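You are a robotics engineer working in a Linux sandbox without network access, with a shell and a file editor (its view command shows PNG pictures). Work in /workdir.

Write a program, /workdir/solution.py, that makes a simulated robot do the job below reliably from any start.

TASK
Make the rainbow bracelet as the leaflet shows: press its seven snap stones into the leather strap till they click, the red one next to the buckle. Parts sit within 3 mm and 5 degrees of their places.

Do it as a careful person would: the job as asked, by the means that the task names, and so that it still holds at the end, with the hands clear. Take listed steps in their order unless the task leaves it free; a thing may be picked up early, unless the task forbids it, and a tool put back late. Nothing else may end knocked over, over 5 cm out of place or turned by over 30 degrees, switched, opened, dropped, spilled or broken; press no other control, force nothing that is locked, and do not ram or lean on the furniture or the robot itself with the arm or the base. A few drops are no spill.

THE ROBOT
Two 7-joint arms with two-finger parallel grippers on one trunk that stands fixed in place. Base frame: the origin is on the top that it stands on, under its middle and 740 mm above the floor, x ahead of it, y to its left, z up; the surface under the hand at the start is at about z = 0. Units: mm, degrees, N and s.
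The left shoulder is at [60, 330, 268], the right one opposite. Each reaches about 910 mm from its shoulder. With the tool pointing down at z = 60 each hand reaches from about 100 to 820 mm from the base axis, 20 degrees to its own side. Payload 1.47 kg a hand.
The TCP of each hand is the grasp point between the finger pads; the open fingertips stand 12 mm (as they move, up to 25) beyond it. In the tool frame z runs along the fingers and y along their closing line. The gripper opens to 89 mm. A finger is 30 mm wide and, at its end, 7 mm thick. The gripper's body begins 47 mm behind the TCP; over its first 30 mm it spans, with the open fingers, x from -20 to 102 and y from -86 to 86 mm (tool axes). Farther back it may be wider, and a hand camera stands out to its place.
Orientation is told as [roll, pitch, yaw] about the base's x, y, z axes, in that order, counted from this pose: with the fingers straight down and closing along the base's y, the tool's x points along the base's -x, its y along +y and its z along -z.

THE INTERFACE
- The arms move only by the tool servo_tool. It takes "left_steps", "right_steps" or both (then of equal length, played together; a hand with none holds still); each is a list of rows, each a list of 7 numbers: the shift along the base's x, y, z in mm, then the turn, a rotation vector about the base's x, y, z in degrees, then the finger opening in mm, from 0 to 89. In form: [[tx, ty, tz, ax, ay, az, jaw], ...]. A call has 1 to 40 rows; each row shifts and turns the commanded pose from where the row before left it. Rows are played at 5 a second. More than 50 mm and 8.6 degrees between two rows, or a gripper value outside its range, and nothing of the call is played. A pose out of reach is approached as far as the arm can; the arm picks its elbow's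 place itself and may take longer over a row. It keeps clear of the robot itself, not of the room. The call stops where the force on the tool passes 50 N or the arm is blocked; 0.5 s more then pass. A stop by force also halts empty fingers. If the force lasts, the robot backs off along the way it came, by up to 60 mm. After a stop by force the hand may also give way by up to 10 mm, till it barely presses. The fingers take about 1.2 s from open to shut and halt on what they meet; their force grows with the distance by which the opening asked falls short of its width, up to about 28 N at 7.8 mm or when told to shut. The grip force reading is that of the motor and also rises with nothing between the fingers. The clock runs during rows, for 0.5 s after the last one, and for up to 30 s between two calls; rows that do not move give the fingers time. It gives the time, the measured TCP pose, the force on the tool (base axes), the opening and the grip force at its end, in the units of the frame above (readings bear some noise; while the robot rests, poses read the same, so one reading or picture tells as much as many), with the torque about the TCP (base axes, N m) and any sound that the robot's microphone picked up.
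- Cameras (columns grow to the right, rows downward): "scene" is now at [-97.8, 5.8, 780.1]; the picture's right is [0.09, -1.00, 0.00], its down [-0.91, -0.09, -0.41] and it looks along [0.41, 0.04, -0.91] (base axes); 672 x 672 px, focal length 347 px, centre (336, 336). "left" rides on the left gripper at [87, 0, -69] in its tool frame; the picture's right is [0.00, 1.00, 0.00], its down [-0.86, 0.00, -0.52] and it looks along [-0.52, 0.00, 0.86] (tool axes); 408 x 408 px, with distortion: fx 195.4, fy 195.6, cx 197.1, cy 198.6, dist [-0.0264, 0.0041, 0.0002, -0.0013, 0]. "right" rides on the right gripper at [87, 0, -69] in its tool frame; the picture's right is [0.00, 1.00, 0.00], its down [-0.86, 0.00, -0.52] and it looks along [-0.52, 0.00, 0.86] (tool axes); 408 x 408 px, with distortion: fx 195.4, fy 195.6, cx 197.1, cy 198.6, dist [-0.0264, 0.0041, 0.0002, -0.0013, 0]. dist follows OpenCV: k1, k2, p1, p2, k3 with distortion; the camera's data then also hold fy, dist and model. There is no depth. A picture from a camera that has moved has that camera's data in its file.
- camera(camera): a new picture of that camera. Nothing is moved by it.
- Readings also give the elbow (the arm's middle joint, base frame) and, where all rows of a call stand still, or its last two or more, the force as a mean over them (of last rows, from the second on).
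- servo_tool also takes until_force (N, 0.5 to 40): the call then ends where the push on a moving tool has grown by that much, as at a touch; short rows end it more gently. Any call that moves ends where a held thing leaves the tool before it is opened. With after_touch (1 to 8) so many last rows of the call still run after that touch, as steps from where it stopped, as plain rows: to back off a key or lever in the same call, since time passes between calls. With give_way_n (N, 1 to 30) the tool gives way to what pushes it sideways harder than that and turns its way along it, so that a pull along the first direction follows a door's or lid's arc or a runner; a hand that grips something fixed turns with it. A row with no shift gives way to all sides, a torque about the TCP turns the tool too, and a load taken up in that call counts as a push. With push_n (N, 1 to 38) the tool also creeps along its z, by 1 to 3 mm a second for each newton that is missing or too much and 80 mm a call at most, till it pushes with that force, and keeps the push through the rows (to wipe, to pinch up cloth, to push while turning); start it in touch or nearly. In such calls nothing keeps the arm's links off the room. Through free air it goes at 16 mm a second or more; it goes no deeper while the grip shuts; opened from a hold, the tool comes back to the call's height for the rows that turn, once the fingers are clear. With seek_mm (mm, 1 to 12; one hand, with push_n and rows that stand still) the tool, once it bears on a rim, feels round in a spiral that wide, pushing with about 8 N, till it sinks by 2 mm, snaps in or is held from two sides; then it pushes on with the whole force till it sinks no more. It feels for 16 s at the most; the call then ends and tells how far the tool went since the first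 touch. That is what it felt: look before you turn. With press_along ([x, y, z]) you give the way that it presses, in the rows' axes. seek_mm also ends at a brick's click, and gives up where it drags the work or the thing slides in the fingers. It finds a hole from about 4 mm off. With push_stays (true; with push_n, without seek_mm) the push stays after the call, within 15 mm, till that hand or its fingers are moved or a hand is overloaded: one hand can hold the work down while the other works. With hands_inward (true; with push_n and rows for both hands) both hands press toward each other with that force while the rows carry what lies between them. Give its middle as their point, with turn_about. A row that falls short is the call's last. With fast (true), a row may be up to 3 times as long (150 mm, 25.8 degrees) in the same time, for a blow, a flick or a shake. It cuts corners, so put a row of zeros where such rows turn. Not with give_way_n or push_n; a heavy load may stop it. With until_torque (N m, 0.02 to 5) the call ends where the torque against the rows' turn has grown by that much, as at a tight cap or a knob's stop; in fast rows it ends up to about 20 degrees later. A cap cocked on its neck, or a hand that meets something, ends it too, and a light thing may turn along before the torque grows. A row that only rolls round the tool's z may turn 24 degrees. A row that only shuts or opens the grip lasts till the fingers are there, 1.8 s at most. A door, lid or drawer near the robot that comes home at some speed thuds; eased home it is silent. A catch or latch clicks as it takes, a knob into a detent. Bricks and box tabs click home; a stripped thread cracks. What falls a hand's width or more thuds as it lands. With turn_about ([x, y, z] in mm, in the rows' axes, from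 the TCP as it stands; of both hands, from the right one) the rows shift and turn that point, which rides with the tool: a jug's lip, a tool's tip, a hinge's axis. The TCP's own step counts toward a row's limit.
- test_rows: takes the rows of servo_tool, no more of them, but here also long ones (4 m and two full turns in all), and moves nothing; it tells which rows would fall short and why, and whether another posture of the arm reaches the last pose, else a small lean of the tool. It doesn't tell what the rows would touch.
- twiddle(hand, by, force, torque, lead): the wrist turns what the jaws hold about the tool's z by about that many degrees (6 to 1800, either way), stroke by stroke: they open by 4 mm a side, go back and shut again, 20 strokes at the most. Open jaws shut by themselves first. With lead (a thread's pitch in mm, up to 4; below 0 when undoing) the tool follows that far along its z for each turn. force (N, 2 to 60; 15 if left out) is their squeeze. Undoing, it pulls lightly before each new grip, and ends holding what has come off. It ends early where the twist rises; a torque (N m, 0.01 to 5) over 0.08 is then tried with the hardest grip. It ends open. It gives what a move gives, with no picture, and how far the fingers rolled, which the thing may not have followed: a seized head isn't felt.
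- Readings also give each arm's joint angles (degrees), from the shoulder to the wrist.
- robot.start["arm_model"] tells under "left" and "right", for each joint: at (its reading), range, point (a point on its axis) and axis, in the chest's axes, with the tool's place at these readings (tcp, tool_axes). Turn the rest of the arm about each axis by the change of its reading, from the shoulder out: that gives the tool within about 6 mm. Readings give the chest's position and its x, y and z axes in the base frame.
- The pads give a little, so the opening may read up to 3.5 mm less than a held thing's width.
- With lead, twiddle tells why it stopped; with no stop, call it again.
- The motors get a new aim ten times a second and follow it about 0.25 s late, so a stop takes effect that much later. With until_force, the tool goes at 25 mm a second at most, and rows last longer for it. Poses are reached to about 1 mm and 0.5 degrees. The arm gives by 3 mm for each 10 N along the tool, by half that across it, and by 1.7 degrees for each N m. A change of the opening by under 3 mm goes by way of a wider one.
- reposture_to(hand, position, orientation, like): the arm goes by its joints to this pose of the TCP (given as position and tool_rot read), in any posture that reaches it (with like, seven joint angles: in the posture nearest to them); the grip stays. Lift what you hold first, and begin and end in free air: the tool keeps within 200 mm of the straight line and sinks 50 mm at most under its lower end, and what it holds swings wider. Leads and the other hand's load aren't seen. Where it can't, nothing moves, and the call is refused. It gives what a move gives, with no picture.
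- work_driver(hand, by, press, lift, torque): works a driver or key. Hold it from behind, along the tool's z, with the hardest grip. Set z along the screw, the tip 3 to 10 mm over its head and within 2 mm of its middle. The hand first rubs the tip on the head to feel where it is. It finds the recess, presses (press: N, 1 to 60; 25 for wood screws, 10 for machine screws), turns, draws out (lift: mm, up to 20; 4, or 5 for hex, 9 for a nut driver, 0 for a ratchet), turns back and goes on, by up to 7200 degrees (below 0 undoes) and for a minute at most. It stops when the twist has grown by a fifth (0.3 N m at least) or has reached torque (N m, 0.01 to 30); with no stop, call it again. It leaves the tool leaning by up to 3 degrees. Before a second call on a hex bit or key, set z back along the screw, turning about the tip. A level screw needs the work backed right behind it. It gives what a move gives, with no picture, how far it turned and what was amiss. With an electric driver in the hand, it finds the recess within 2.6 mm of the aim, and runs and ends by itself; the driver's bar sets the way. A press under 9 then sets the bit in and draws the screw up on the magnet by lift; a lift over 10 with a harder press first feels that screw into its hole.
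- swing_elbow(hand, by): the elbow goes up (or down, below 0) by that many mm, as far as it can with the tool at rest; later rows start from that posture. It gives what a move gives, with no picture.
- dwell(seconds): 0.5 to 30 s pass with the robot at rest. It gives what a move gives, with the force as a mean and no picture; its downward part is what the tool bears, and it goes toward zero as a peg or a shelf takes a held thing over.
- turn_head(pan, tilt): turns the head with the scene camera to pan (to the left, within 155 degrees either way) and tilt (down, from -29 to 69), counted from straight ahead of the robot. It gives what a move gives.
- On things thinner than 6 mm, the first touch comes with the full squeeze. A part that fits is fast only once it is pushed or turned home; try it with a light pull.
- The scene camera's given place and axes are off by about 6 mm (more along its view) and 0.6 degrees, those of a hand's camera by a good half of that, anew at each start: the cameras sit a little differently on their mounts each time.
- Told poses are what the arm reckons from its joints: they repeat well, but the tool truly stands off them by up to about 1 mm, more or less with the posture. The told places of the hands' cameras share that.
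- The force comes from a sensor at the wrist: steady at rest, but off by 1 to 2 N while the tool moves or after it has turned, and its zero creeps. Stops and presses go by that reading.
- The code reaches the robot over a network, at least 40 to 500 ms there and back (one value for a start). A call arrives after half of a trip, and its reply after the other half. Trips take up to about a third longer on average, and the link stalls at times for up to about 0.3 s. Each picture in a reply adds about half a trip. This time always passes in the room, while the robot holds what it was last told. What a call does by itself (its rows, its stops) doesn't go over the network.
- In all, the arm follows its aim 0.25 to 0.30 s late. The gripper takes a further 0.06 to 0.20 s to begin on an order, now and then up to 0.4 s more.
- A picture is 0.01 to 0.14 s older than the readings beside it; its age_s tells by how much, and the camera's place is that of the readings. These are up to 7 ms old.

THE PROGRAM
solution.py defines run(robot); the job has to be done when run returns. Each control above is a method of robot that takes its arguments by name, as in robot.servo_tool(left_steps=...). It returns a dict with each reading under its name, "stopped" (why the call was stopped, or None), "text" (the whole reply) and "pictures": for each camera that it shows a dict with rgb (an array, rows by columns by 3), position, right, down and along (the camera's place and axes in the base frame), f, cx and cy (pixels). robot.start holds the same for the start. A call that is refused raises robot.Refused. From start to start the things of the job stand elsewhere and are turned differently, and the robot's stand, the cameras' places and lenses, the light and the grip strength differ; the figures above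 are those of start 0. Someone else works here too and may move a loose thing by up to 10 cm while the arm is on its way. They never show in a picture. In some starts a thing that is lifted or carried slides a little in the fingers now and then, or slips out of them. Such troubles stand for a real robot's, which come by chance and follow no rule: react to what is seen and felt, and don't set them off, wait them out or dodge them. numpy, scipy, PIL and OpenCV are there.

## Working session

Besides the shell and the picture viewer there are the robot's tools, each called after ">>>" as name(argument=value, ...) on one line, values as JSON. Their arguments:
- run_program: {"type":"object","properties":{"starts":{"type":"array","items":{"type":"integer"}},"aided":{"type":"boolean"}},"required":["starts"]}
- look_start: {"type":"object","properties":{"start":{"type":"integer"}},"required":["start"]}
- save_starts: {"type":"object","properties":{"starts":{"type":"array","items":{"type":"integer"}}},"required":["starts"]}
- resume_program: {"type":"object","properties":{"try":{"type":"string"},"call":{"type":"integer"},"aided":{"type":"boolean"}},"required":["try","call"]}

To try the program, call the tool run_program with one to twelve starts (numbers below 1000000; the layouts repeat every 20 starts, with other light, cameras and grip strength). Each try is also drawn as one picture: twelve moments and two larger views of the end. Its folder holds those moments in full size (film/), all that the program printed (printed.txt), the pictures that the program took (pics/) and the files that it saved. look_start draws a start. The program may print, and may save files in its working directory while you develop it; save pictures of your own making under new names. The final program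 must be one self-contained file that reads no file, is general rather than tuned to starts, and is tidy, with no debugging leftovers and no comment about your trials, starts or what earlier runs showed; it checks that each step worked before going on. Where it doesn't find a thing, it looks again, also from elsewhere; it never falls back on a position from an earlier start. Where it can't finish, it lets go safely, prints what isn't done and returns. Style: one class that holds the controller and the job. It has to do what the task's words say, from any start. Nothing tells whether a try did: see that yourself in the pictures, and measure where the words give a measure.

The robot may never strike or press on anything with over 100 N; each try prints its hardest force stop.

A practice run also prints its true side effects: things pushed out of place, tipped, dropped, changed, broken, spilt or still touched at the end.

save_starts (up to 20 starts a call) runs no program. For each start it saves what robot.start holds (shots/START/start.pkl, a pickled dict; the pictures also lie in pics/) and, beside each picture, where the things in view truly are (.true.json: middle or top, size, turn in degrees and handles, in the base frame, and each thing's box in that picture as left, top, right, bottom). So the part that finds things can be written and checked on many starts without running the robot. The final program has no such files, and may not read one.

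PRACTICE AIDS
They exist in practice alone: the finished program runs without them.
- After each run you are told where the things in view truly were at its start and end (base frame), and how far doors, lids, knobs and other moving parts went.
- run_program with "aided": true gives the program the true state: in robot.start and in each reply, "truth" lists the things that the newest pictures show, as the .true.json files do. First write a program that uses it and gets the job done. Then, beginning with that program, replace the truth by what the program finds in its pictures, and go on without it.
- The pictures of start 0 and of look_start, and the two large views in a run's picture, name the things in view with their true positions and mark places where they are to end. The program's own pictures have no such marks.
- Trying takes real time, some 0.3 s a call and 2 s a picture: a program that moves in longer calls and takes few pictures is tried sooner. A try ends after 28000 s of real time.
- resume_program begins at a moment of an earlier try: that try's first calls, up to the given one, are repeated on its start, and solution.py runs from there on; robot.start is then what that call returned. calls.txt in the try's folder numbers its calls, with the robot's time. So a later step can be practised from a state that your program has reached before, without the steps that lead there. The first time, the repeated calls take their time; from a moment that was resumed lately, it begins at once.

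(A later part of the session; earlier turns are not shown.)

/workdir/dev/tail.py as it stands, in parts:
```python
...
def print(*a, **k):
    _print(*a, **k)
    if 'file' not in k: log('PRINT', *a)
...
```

>>> run_program(starts=[40300,51401,62502,73607,84709,95810,106915,117016,128117,139218])

```text
start 40300: the program ran to its end; ended at 337 s after 238 calls; force stops 0; side effects: none; picture: runs/036_start40300/film.png
truly, at the start (base frame, mm): red snap stone middle [291.0, -59.0, 8.0], turned -24.0 degrees; orange snap stone middle [391.0, 86.0, 8.0], turned 98.0 degrees; yellow snap stone middle [243.0, 92.0, 8.0], turned 73.0 degrees; green snap stone middle [259.0, 319.0, 8.0], turned -37.0 degrees; teal snap stone middle [345.0, -10.0, 12.0], turned -90.0 degrees; blue snap stone middle [323.0, 226.0, 9.0], turned 145.0 degrees; purple snap stone middle [226.0, 38.0, 8.0], turned 127.0 degrees; leaflet middle [519.0, 90.0, 133.0], turned -90.0 degrees; white snap stone middle [345.0, 140.0, 12.0], turned -90.0 degrees; black snap stone middle [345.0, 40.0, 12.0], turned -90.0 degrees; pink snap stone middle [295.0, 140.0, 12.0], turned -90.0 degrees; snap display pad middle [320.0, 90.0, 4.0], turned -90.0 degrees; letter l punch middle [343.0, -318.0, 16.0], turned 90.0 degrees; letter k punch middle [287.0, -318.0, 16.0], turned -90.0 degrees; star punch middle [343.0, -369.0, 16.0], turned -96.0 degrees; letter v punch middle [287.0, -369.0, 16.0], turned 90.0 degrees
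truly, at the end (base frame, mm): red snap stone middle [175.0, 165.0, 26.0], turned -24.0 degrees; orange snap stone middle [175.0, 140.0, 26.0], turned -171.0 degrees; yellow snap stone middle [175.0, 115.0, 26.0], turned 75.0 degrees; green snap stone middle [175.0, 90.0, 26.0], turned -100.0 degrees; teal snap stone middle [175.0, 65.0, 26.0], turned -90.0 degrees; blue snap stone middle [175.0, 40.0, 26.0], turned 139.0 degrees; purple snap stone middle [175.0, 15.0, 26.0], turned 37.0 degrees; heart punch middle [287.0, -420.0, 16.0], turned -86.0 degrees; letter v punch middle [287.0, -369.0, 16.0], turned 90.0 degrees; letter t punch middle [343.0, -420.0, 16.0], turned 0.0 degrees; star punch middle [343.0, -369.0, 16.0], turned -96.0 degrees; letter u punch middle [287.0, -471.0, 16.0], turned 0.0 degrees; letter k punch middle [287.0, -318.0, 16.0], turned -90.0 degrees; letter y punch middle [343.0, -471.0, 16.0], turned 93.0 degrees; type tray middle [315.0, -420.0, 6.0], turned -90.0 degrees; letter l punch middle [343.0, -318.0, 16.0], turned 90.0 degrees
All seven stones are snapped in.

start 51401: the program ran to its end; ended at 375 s after 305 calls; force stops 0; side effects: none; picture: runs/036_start51401/film.png
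truly, at the start (base frame, mm): red snap stone middle [255.0, 14.0, 8.0], turned 118.0 degrees; orange snap stone middle [345.0, 140.0, 12.0], turned -90.0 degrees; yellow snap stone middle [259.0, 142.0, 8.0], turned -112.0 degrees; green snap stone middle [274.0, 322.0, 8.0], turned 130.0 degrees; teal snap stone middle [366.0, -58.0, 8.0], turned -96.0 degrees; blue snap stone middle [234.0, 212.0, 8.0], turned 146.0 degrees; purple snap stone middle [233.0, 71.0, 8.0], turned -51.0 degrees; leaflet middle [517.0, 134.0, 133.0], turned -90.0 degrees; white snap stone middle [345.0, 190.0, 12.0], turned -90.0 degrees; pink snap stone middle [295.0, 190.0, 12.0], turned -90.0 degrees; snap display pad middle [320.0, 140.0, 4.0], turned -90.0 degrees; black snap stone middle [345.0, 90.0, 12.0], turned -90.0 degrees; letter l punch middle [343.0, -268.0, 16.0], turned 90.0 degrees; star punch middle [343.0, -319.0, 16.0], turned -96.0 degrees; letter k punch middle [287.0, -268.0, 16.0], turned -90.0 degrees; letter v punch middle [287.0, -319.0, 16.0], turned 90.0 degrees
truly, at the end (base frame, mm): red snap stone middle [175.0, 215.0, 26.0], turned 118.0 degrees; orange snap stone middle [175.0, 190.0, 26.0], turned -89.0 degrees; yellow snap stone middle [175.0, 165.0, 26.0], turned -22.0 degrees; green snap stone middle [175.0, 140.0, 26.0], turned 40.0 degrees; teal snap stone middle [175.0, 115.0, 26.0], turned -43.0 degrees; blue snap stone middle [175.0, 90.0, 26.0], turned 56.0 degrees; purple snap stone middle [175.0, 65.0, 26.0], turned -142.0 degrees; letter u punch middle [287.0, -421.0, 16.0], turned 0.0 degrees; heart punch middle [287.0, -370.0, 16.0], turned -86.0 degrees; letter y punch middle [343.0, -421.0, 16.0], turned 93.0 degrees; letter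 t punch middle [343.0, -370.0, 16.0], turned 0.0 degrees; letter v punch middle [287.0, -319.0, 16.0], turned 90.0 degrees; star punch middle [343.0, -319.0, 16.0], turned -96.0 degrees; leaflet middle [519.0, -460.0, 133.0], turned -90.0 degrees; type tray middle [315.0, -370.0, 6.0], turned -90.0 degrees; letter k punch middle [287.0, -268.0, 16.0], turned -90.0 degrees
All seven stones are snapped in.

start 62502: the program ran to its end; ended at 298 s after 246 calls; force stops 0; side effects: none; picture: runs/036_start62502/film.png
truly, at the start (base frame, mm): red snap stone middle [338.0, -25.0, 8.0], turned 115.0 degrees; orange snap stone middle [498.0, 74.0, 8.0], turned -98.0 degrees; yellow snap stone middle [395.0, 90.0, 12.0], turned -90.0 degrees; green snap stone middle [409.0, 313.0, 8.0], turned 86.0 degrees; teal snap stone middle [470.0, -76.0, 8.0], turned 42.0 degrees; blue snap stone middle [324.0, 208.0, 8.0], turned -160.0 degrees; purple snap stone middle [322.0, 50.0, 8.0], turned 51.0 degrees; white snap stone middle [445.0, 140.0, 12.0], turned -90.0 degrees; pink snap stone middle [395.0, 140.0, 12.0], turned -90.0 degrees; leaflet middle [619.0, 90.0, 133.0], turned -90.0 degrees; snap display pad middle [420.0, 90.0, 4.0], turned -90.0 degrees; black snap stone middle [445.0, 40.0, 12.0], turned -90.0 degrees; letter k punch middle [387.0, -318.0, 16.0], turned -90.0 degrees; letter l punch middle [443.0, -318.0, 16.0], turned 90.0 degrees; letter v punch middle [387.0, -369.0, 16.0], turned 90.0 degrees; star punch middle [443.0, -369.0, 16.0], turned -96.0 degrees
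truly, at the end (base frame, mm): red snap stone middle [275.0, 165.0, 26.0], turned 116.0 degrees; orange snap stone middle [275.0, 140.0, 26.0], turned -180.0 degrees; yellow snap stone middle [275.0, 115.0, 26.0], turned -90.0 degrees; green snap stone middle [275.0, 90.0, 26.0], turned 72.0 degrees; teal snap stone middle [275.0, 65.0, 26.0], turned 42.0 degrees; blue snap stone middle [275.0, 40.0, 26.0], turned 110.0 degrees; purple snap stone middle [275.0, 15.0, 26.0], turned -39.0 degrees; heart punch middle [387.0, -420.0, 16.0], turned -86.0 degrees; letter v punch middle [387.0, -369.0, 16.0], turned 90.0 degrees; letter u punch middle [387.0, -471.0, 16.0], turned 0.0 degrees; letter k punch middle [387.0, -318.0, 16.0], turned -90.0 degrees; type holder middle [270.0, -510.0, 16.0], turned -90.0 degrees; letter t punch middle [443.0, -420.0, 16.0], turned 0.0 degrees; type tray middle [415.0, -420.0, 6.0], turned -90.0 degrees; star punch middle [443.0, -369.0, 16.0], turned -96.0 degrees; letter y punch middle [443.0, -471.0, 16.0], turned 93.0 degrees
All seven stones are snapped in.

start 73607: the program ran to its end; ended at 331 s after 298 calls; force stops 0; side effects: none; picture: runs/036_start73607/film.png
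truly, at the start (base frame, mm): red snap stone middle [107.0, -180.0, 8.0], turned 169.0 degrees; orange snap stone middle [333.0, 28.0, 9.0], turned 36.0 degrees; yellow snap stone middle [251.0, 40.0, 12.0], turned -88.0 degrees; green snap stone middle [212.0, 219.0, 8.0], turned 151.0 degrees; teal snap stone middle [253.0, -142.0, 8.0], turned -130.0 degrees; blue snap stone middle [249.0, 176.0, 9.0], turned 25.0 degrees; purple snap stone middle [189.0, 27.0, 8.0], turned -62.0 degrees; leaflet middle [471.0, 76.0, 133.0], turned -92.0 degrees; letter l punch middle [293.0, -368.0, 16.0], turned 90.0 degrees; black snap stone middle [303.0, -8.0, 12.0], turned -88.0 degrees; white snap stone middle [299.0, 92.0, 12.0], turned -88.0 degrees; letter k punch middle [237.0, -368.0, 16.0], turned -90.0 degrees; star punch middle [293.0, -419.0, 16.0], turned -96.0 degrees; snap display pad middle [276.0, 41.0, 4.0], turned -88.0 degrees; pink snap stone middle [249.0, 90.0, 12.0], turned -88.0 degrees; letter v punch middle [237.0, -419.0, 16.0], turned 90.0 degrees
truly, at the end (base frame, mm): red snap stone middle [125.0, 115.0, 26.0], turned -176.0 degrees; orange snap stone middle [125.0, 90.0, 26.0], turned 9.0 degrees; yellow snap stone middle [125.0, 65.0, 26.0], turned -80.0 degrees; green snap stone middle [125.0, 40.0, 26.0], turned -103.0 degrees; teal snap stone middle [125.0, 15.0, 26.0], turned -101.0 degrees; blue snap stone middle [125.0, -10.0, 26.0], turned 21.0 degrees; purple snap stone middle [125.0, -35.0, 26.0], turned 29.0 degrees; star punch middle [293.0, -419.0, 16.0], turned -96.0 degrees; letter l punch middle [293.0, -368.0, 16.0], turned 90.0 degrees; letter v punch middle [237.0, -419.0, 16.0], turned 90.0 degrees; letter t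 punch middle [293.0, -470.0, 16.0], turned 0.0 degrees; letter k punch middle [237.0, -368.0, 16.0], turned -90.0 degrees; heart punch middle [237.0, -470.0, 16.0], turned -86.0 degrees; leaflet middle [469.0, -560.0, 133.0], turned -90.0 degrees; type tray middle [265.0, -470.0, 6.0], turned -90.0 degrees; letter y punch middle [293.0, -521.0, 16.0], turned 93.0 degrees
All seven stones are snapped in.

start 84709: the program ran to its end; ended at 414 s after 427 calls; force stops 0; side effects: none; picture: runs/036_start84709/film.png
truly, at the start (base frame, mm): red snap stone middle [206.0, -54.0, 8.0], turned -113.0 degrees; orange snap stone middle [395.0, 171.0, 8.0], turned -169.0 degrees; yellow snap stone middle [115.0, 128.0, 8.0], turned -134.0 degrees; green snap stone middle [287.0, 402.0, 8.0], turned -74.0 degrees; teal snap stone middle [332.0, 4.0, 9.0], turned -107.0 degrees; blue snap stone middle [187.0, 374.0, 8.0], turned 20.0 degrees; purple snap stone middle [295.0, 90.0, 12.0], turned -90.0 degrees; leaflet middle [520.0, 118.0, 133.0], turned -91.0 degrees; letter l punch middle [343.0, -268.0, 16.0], turned 90.0 degrees; black snap stone middle [345.0, 90.0, 12.0], turned -90.0 degrees; star punch middle [343.0, -319.0, 16.0], turned -96.0 degrees; letter k punch middle [287.0, -268.0, 16.0], turned -90.0 degrees; letter v punch middle [287.0, -319.0, 16.0], turned 90.0 degrees; letter t punch middle [343.0, -370.0, 16.0], turned 0.0 degrees; leaflet middle [519.0, -460.0, 133.0], turned -90.0 degrees; snap display pad middle [320.0, 140.0, 4.0], turned -90.0 degrees
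truly, at the end (base frame, mm): red snap stone middle [175.0, 215.0, 26.0], turned -128.0 degrees; orange snap stone middle [175.0, 190.0, 26.0], turned -95.0 degrees; yellow snap stone middle [175.0, 165.0, 26.0], turned -58.0 degrees; green snap stone middle [175.0, 140.0, 26.0], turned -111.0 degrees; teal snap stone middle [175.0, 115.0, 26.0], turned 80.0 degrees; blue snap stone middle [175.0, 90.0, 26.0], turned 146.0 degrees; purple snap stone middle [175.0, 65.0, 26.0], turned -166.0 degrees; letter u punch middle [287.0, -421.0, 16.0], turned 0.0 degrees; heart punch middle [287.0, -370.0, 16.0], turned -86.0 degrees; letter y punch middle [343.0, -421.0, 16.0], turned 93.0 degrees; letter t punch middle [343.0, -370.0, 16.0], turned 0.0 degrees; letter v punch middle [287.0, -319.0, 16.0], turned 90.0 degrees; leaflet middle [519.0, -460.0, 133.0], turned -90.0 degrees; star punch middle [343.0, -319.0, 16.0], turned -96.0 degrees; type tray middle [315.0, -370.0, 6.0], turned -90.0 degrees; letter k punch middle [287.0, -268.0, 16.0], turned -90.0 degrees
All seven stones are snapped in.

start 95810: the program ran to its end; ended at 279 s after 243 calls; force stops 0; side effects: none; picture: runs/036_start95810/film.png
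truly, at the start (base frame, mm): red snap stone middle [209.0, -173.0, 8.0], turned -106.0 degrees; orange snap stone middle [343.0, 49.0, 12.0], turned -90.0 degrees; yellow snap stone middle [226.0, -4.0, 8.0], turned -166.0 degrees; green snap stone middle [342.0, 149.0, 12.0], turned -90.0 degrees; teal snap stone middle [256.0, -138.0, 8.0], turned -101.0 degrees; blue snap stone middle [229.0, 127.0, 8.0], turned -5.0 degrees; purple snap stone middle [228.0, -96.0, 8.0], turned -56.0 degrees; leaflet middle [519.0, -560.0, 133.0], turned -90.0 degrees; letter l punch middle [343.0, -368.0, 16.0], turned 90.0 degrees; star punch middle [343.0, -419.0, 16.0], turned -96.0 degrees; leaflet middle [512.0, -70.0, 133.0], turned -89.0 degrees; letter t punch middle [343.0, -470.0, 16.0], turned 0.0 degrees; letter k punch middle [287.0, -368.0, 16.0], turned -90.0 degrees; letter v punch middle [287.0, -419.0, 16.0], turned 90.0 degrees; black snap stone middle [343.0, -1.0, 12.0], turned -90.0 degrees; white snap stone middle [343.0, 99.0, 12.0], turned -90.0 degrees
truly, at the end (base frame, mm): red snap stone middle [175.0, 115.0, 26.0], turned -106.0 degrees; orange snap stone middle [175.0, 90.0, 26.0], turned -90.0 degrees; yellow snap stone middle [175.0, 65.0, 26.0], turned 104.0 degrees; green snap stone middle [175.0, 40.0, 26.0], turned -90.0 degrees; teal snap stone middle [175.0, 15.0, 26.0], turned -117.0 degrees; blue snap stone middle [175.0, -10.0, 26.0], turned -95.0 degrees; purple snap stone middle [175.0, -35.0, 26.0], turned -147.0 degrees; letter v punch middle [287.0, -419.0, 16.0], turned 90.0 degrees; letter k punch middle [287.0, -368.0, 16.0], turned -90.0 degrees; star punch middle [343.0, -419.0, 16.0], turned -96.0 degrees; letter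 l punch middle [343.0, -368.0, 16.0], turned 90.0 degrees; heart punch middle [287.0, -470.0, 16.0], turned -86.0 degrees; letter t punch middle [343.0, -470.0, 16.0], turned 0.0 degrees; type tray middle [315.0, -470.0, 6.0], turned -90.0 degrees; letter u punch middle [287.0, -521.0, 16.0], turned 0.0 degrees; letter y punch middle [343.0, -521.0, 16.0], turned 93.0 degrees
All seven stones are snapped in.

start 106915: the program ran to its end; ended at 349 s after 259 calls; force stops 0; side effects: none; picture: runs/036_start106915/film.png
truly, at the start (base frame, mm): red snap stone middle [245.0, -212.0, 8.0], turned 55.0 degrees; orange snap stone middle [395.0, 40.0, 12.0], turned -90.0 degrees; yellow snap stone middle [288.0, 38.0, 8.0], turned -108.0 degrees; green snap stone middle [395.0, 140.0, 12.0], turned -90.0 degrees; teal snap stone middle [372.0, -179.0, 8.0], turned 114.0 degrees; blue snap stone middle [280.0, 130.0, 8.0], turned 169.0 degrees; purple snap stone middle [314.0, -35.0, 9.0], turned -91.0 degrees; leaflet middle [553.0, 23.0, 133.0], turned -88.0 degrees; white snap stone middle [395.0, 90.0, 12.0], turned -90.0 degrees; pink snap stone middle [345.0, 90.0, 12.0], turned -90.0 degrees; black snap stone middle [395.0, -10.0, 12.0], turned -90.0 degrees; snap display pad middle [370.0, 40.0, 4.0], turned -90.0 degrees; letter l punch middle [393.0, -368.0, 16.0], turned 90.0 degrees; letter k punch middle [337.0, -368.0, 16.0], turned -90.0 degrees; star punch middle [393.0, -419.0, 16.0], turned -96.0 degrees; letter v punch middle [337.0, -419.0, 16.0], turned 90.0 degrees
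truly, at the end (base frame, mm): red snap stone middle [225.0, 115.0, 26.0], turned 55.0 degrees; orange snap stone middle [225.0, 90.0, 26.0], turned -98.0 degrees; yellow snap stone middle [225.0, 65.0, 26.0], turned -18.0 degrees; green snap stone middle [225.0, 40.0, 26.0], turned -90.0 degrees; teal snap stone middle [225.0, 15.0, 26.0], turned 122.0 degrees; blue snap stone middle [225.0, -10.0, 26.0], turned 79.0 degrees; purple snap stone middle [225.0, -35.0, 26.0], turned -164.0 degrees; letter v punch middle [337.0, -419.0, 16.0], turned 90.0 degrees; letter k punch middle [337.0, -368.0, 16.0], turned -90.0 degrees; heart punch middle [337.0, -470.0, 16.0], turned -86.0 degrees; star punch middle [393.0, -419.0, 16.0], turned -96.0 degrees; letter l punch middle [393.0, -368.0, 16.0], turned 90.0 degrees; letter t punch middle [393.0, -470.0, 16.0], turned 0.0 degrees; letter u punch middle [337.0, -521.0, 16.0], turned 0.0 degrees; type tray middle [365.0, -470.0, 6.0], turned -90.0 degrees; letter y punch middle [393.0, -521.0, 16.0], turned 93.0 degrees
All seven stones are snapped in.

start 117016: the program ran to its end; ended at 333 s after 242 calls; force stops 0; side effects: none; picture: runs/036_start117016/film.png
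truly, at the start (base frame, mm): red snap stone middle [274.0, -103.0, 8.0], turned 102.0 degrees; orange snap stone middle [395.0, 40.0, 12.0], turned -90.0 degrees; yellow snap stone middle [292.0, -14.0, 8.0], turned -128.0 degrees; green snap stone middle [296.0, 267.0, 8.0], turned -9.0 degrees; teal snap stone middle [354.0, -188.0, 8.0], turned 83.0 degrees; blue snap stone middle [291.0, 134.0, 8.0], turned 22.0 degrees; purple snap stone middle [345.0, -10.0, 12.0], turned -90.0 degrees; leaflet middle [560.0, 124.0, 133.0], turned -89.0 degrees; white snap stone middle [395.0, 90.0, 12.0], turned -90.0 degrees; pink snap stone middle [345.0, 90.0, 12.0], turned -90.0 degrees; black snap stone middle [395.0, -10.0, 12.0], turned -90.0 degrees; snap display pad middle [370.0, 40.0, 4.0], turned -90.0 degrees; letter l punch middle [393.0, -368.0, 16.0], turned 90.0 degrees; letter k punch middle [337.0, -368.0, 16.0], turned -90.0 degrees; star punch middle [393.0, -419.0, 16.0], turned -96.0 degrees; letter v punch middle [337.0, -419.0, 16.0], turned 90.0 degrees
truly, at the end (base frame, mm): red snap stone middle [225.0, 115.0, 26.0], turned 102.0 degrees; orange snap stone middle [225.0, 90.0, 26.0], turned -75.0 degrees; yellow snap stone middle [225.0, 65.0, 26.0], turned -38.0 degrees; green snap stone middle [225.0, 40.0, 26.0], turned -32.0 degrees; teal snap stone middle [225.0, 15.0, 26.0], turned 91.0 degrees; blue snap stone middle [225.0, -10.0, 26.0], turned 113.0 degrees; purple snap stone middle [225.0, -35.0, 26.0], turned -157.0 degrees; letter v punch middle [337.0, -419.0, 16.0], turned 90.0 degrees; letter k punch middle [337.0, -368.0, 16.0], turned -90.0 degrees; heart punch middle [337.0, -470.0, 16.0], turned -86.0 degrees; star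 punch middle [393.0, -419.0, 16.0], turned -96.0 degrees; letter l punch middle [393.0, -368.0, 16.0], turned 90.0 degrees; letter t punch middle [393.0, -470.0, 16.0], turned 0.0 degrees; letter u punch middle [337.0, -521.0, 16.0], turned 0.0 degrees; type tray middle [365.0, -470.0, 6.0], turned -90.0 degrees; letter y punch middle [393.0, -521.0, 16.0], turned 93.0 degrees
All seven stones are snapped in.

start 128117: the program ran to its end; ended at 351 s after 286 calls; force stops 0; side effects: none; picture: runs/036_start128117/film.png
truly, at the start (base frame, mm): red snap stone middle [229.0, -84.0, 8.0], turned -20.0 degrees; orange snap stone middle [342.0, 96.0, 8.0], turned -48.0 degrees; yellow snap stone middle [195.0, 60.0, 8.0], turned -33.0 degrees; green snap stone middle [326.0, 216.0, 9.0], turned -28.0 degrees; teal snap stone middle [229.0, -129.0, 8.0], turned -113.0 degrees; blue snap stone middle [194.0, 227.0, 8.0], turned -178.0 degrees; purple snap stone middle [251.0, -46.0, 9.0], turned 55.0 degrees; leaflet middle [472.0, 36.0, 133.0], turned -89.0 degrees; white snap stone middle [295.0, 140.0, 12.0], turned -90.0 degrees; black snap stone middle [295.0, 40.0, 12.0], turned -90.0 degrees; snap display pad middle [270.0, 90.0, 4.0], turned -90.0 degrees; pink snap stone middle [245.0, 140.0, 12.0], turned -90.0 degrees; letter l punch middle [293.0, -318.0, 16.0], turned 90.0 degrees; star punch middle [293.0, -369.0, 16.0], turned -96.0 degrees; letter k punch middle [237.0, -318.0, 16.0], turned -90.0 degrees; letter v punch middle [237.0, -369.0, 16.0], turned 90.0 degrees
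truly, at the end (base frame, mm): red snap stone middle [125.0, 165.0, 26.0], turned -20.0 degrees; orange snap stone middle [125.0, 140.0, 26.0], turned 38.0 degrees; yellow snap stone middle [125.0, 115.0, 26.0], turned -34.0 degrees; green snap stone middle [125.0, 90.0, 26.0], turned 11.0 degrees; teal snap stone middle [125.0, 65.0, 26.0], turned -126.0 degrees; blue snap stone middle [125.0, 40.0, 26.0], turned 126.0 degrees; purple snap stone middle [125.0, 15.0, 26.0], turned -116.0 degrees; leaflet middle [469.0, -510.0, 133.0], turned -90.0 degrees; letter t punch middle [293.0, -420.0, 16.0], turned 0.0 degrees; star punch middle [293.0, -369.0, 16.0], turned -96.0 degrees; heart punch middle [237.0, -420.0, 16.0], turned -86.0 degrees; letter v punch middle [237.0, -369.0, 16.0], turned 90.0 degrees; letter y punch middle [293.0, -471.0, 16.0], turned 93.0 degrees; letter l punch middle [293.0, -318.0, 16.0], turned 90.0 degrees; letter u punch middle [237.0, -471.0, 16.0], turned 0.0 degrees; type tray middle [265.0, -420.0, 6.0], turned -90.0 degrees
All seven stones are snapped in.

start 139218: the program ran to its end; ended at 360 s after 286 calls; force stops 0; side effects: none; picture: runs/036_start139218/film.png
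truly, at the start (base frame, mm): red snap stone middle [226.0, -74.0, 8.0], turned 59.0 degrees; orange snap stone middle [376.0, 49.0, 9.0], turned 12.0 degrees; yellow snap stone middle [241.0, 71.0, 8.0], turned 27.0 degrees; green snap stone middle [340.0, 222.0, 8.0], turned -92.0 degrees; teal snap stone middle [358.0, -145.0, 8.0], turned 34.0 degrees; blue snap stone middle [226.0, 188.0, 8.0], turned -27.0 degrees; purple snap stone middle [295.0, -10.0, 12.0], turned -90.0 degrees; leaflet middle [521.0, 76.0, 133.0], turned -88.0 degrees; white snap stone middle [345.0, 90.0, 12.0], turned -90.0 degrees; pink snap stone middle [295.0, 90.0, 12.0], turned -90.0 degrees; snap display pad middle [320.0, 40.0, 4.0], turned -90.0 degrees; letter l punch middle [343.0, -368.0, 16.0], turned 90.0 degrees; black snap stone middle [345.0, -10.0, 12.0], turned -90.0 degrees; letter k punch middle [287.0, -368.0, 16.0], turned -90.0 degrees; star punch middle [343.0, -419.0, 16.0], turned -96.0 degrees; letter v punch middle [287.0, -419.0, 16.0], turned 90.0 degrees
truly, at the end (base frame, mm): red snap stone middle [175.0, 115.0, 26.0], turned 58.0 degrees; orange snap stone middle [175.0, 90.0, 26.0], turned -19.0 degrees; yellow snap stone middle [175.0, 65.0, 26.0], turned 117.0 degrees; green snap stone middle [175.0, 40.0, 26.0], turned -107.0 degrees; teal snap stone middle [175.0, 15.0, 26.0], turned 41.0 degrees; blue snap stone middle [175.0, -10.0, 26.0], turned -125.0 degrees; purple snap stone middle [175.0, -35.0, 26.0], turned -172.0 degrees; letter v punch middle [287.0, -419.0, 16.0], turned 90.0 degrees; letter k punch middle [287.0, -368.0, 16.0], turned -90.0 degrees; star punch middle [343.0, -419.0, 16.0], turned -96.0 degrees; letter l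 punch middle [343.0, -368.0, 16.0], turned 90.0 degrees; heart punch middle [287.0, -470.0, 16.0], turned -86.0 degrees; letter t punch middle [343.0, -470.0, 16.0], turned 0.0 degrees; type tray middle [315.0, -470.0, 6.0], turned -90.0 degrees; letter u punch middle [287.0, -521.0, 16.0], turned 0.0 degrees; letter y punch middle [343.0, -521.0, 16.0], turned 93.0 degrees
All seven stones are snapped in.
```

```bash
cd /workdir && cmp solution.py dev/final_036.py && echo same && wc -l solution.py && python -c "import ast;t=ast.parse(open('solution.py').read());print([ (type(n).__name__,getattr(n,'name','')) for n in t.body if isinstance(n,(ast.ClassDef,ast.FunctionDef))])" && grep -nE "open\(|truth|imwrite|\.save\(|pickle|TODO|debug" solution.py; ls runs | tail -12; cat runs/036_start139218/printed.txt
```

```text
same
1219 solution.py
[('ClassDef', 'BraceletMaker'), ('FunctionDef', 'run')]
035_start283
035_start292
036_start106915
036_start117016
036_start128117
036_start139218
036_start40300
036_start51401
036_start62502
036_start73607
036_start84709
036_start95810
All seven stones are snapped in.
```

View /workdir/runs/036_start139218/film.png

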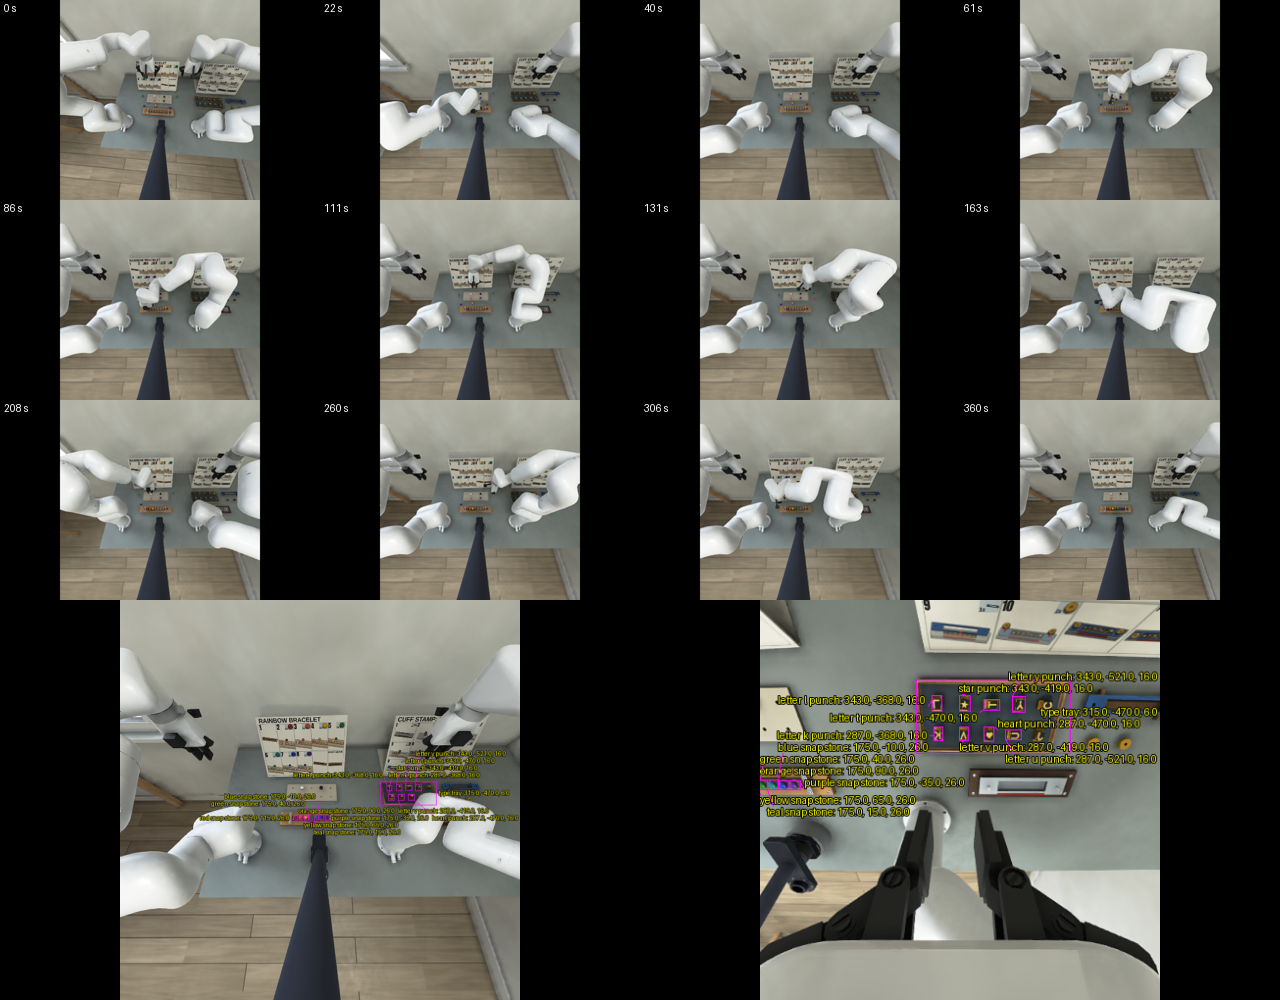

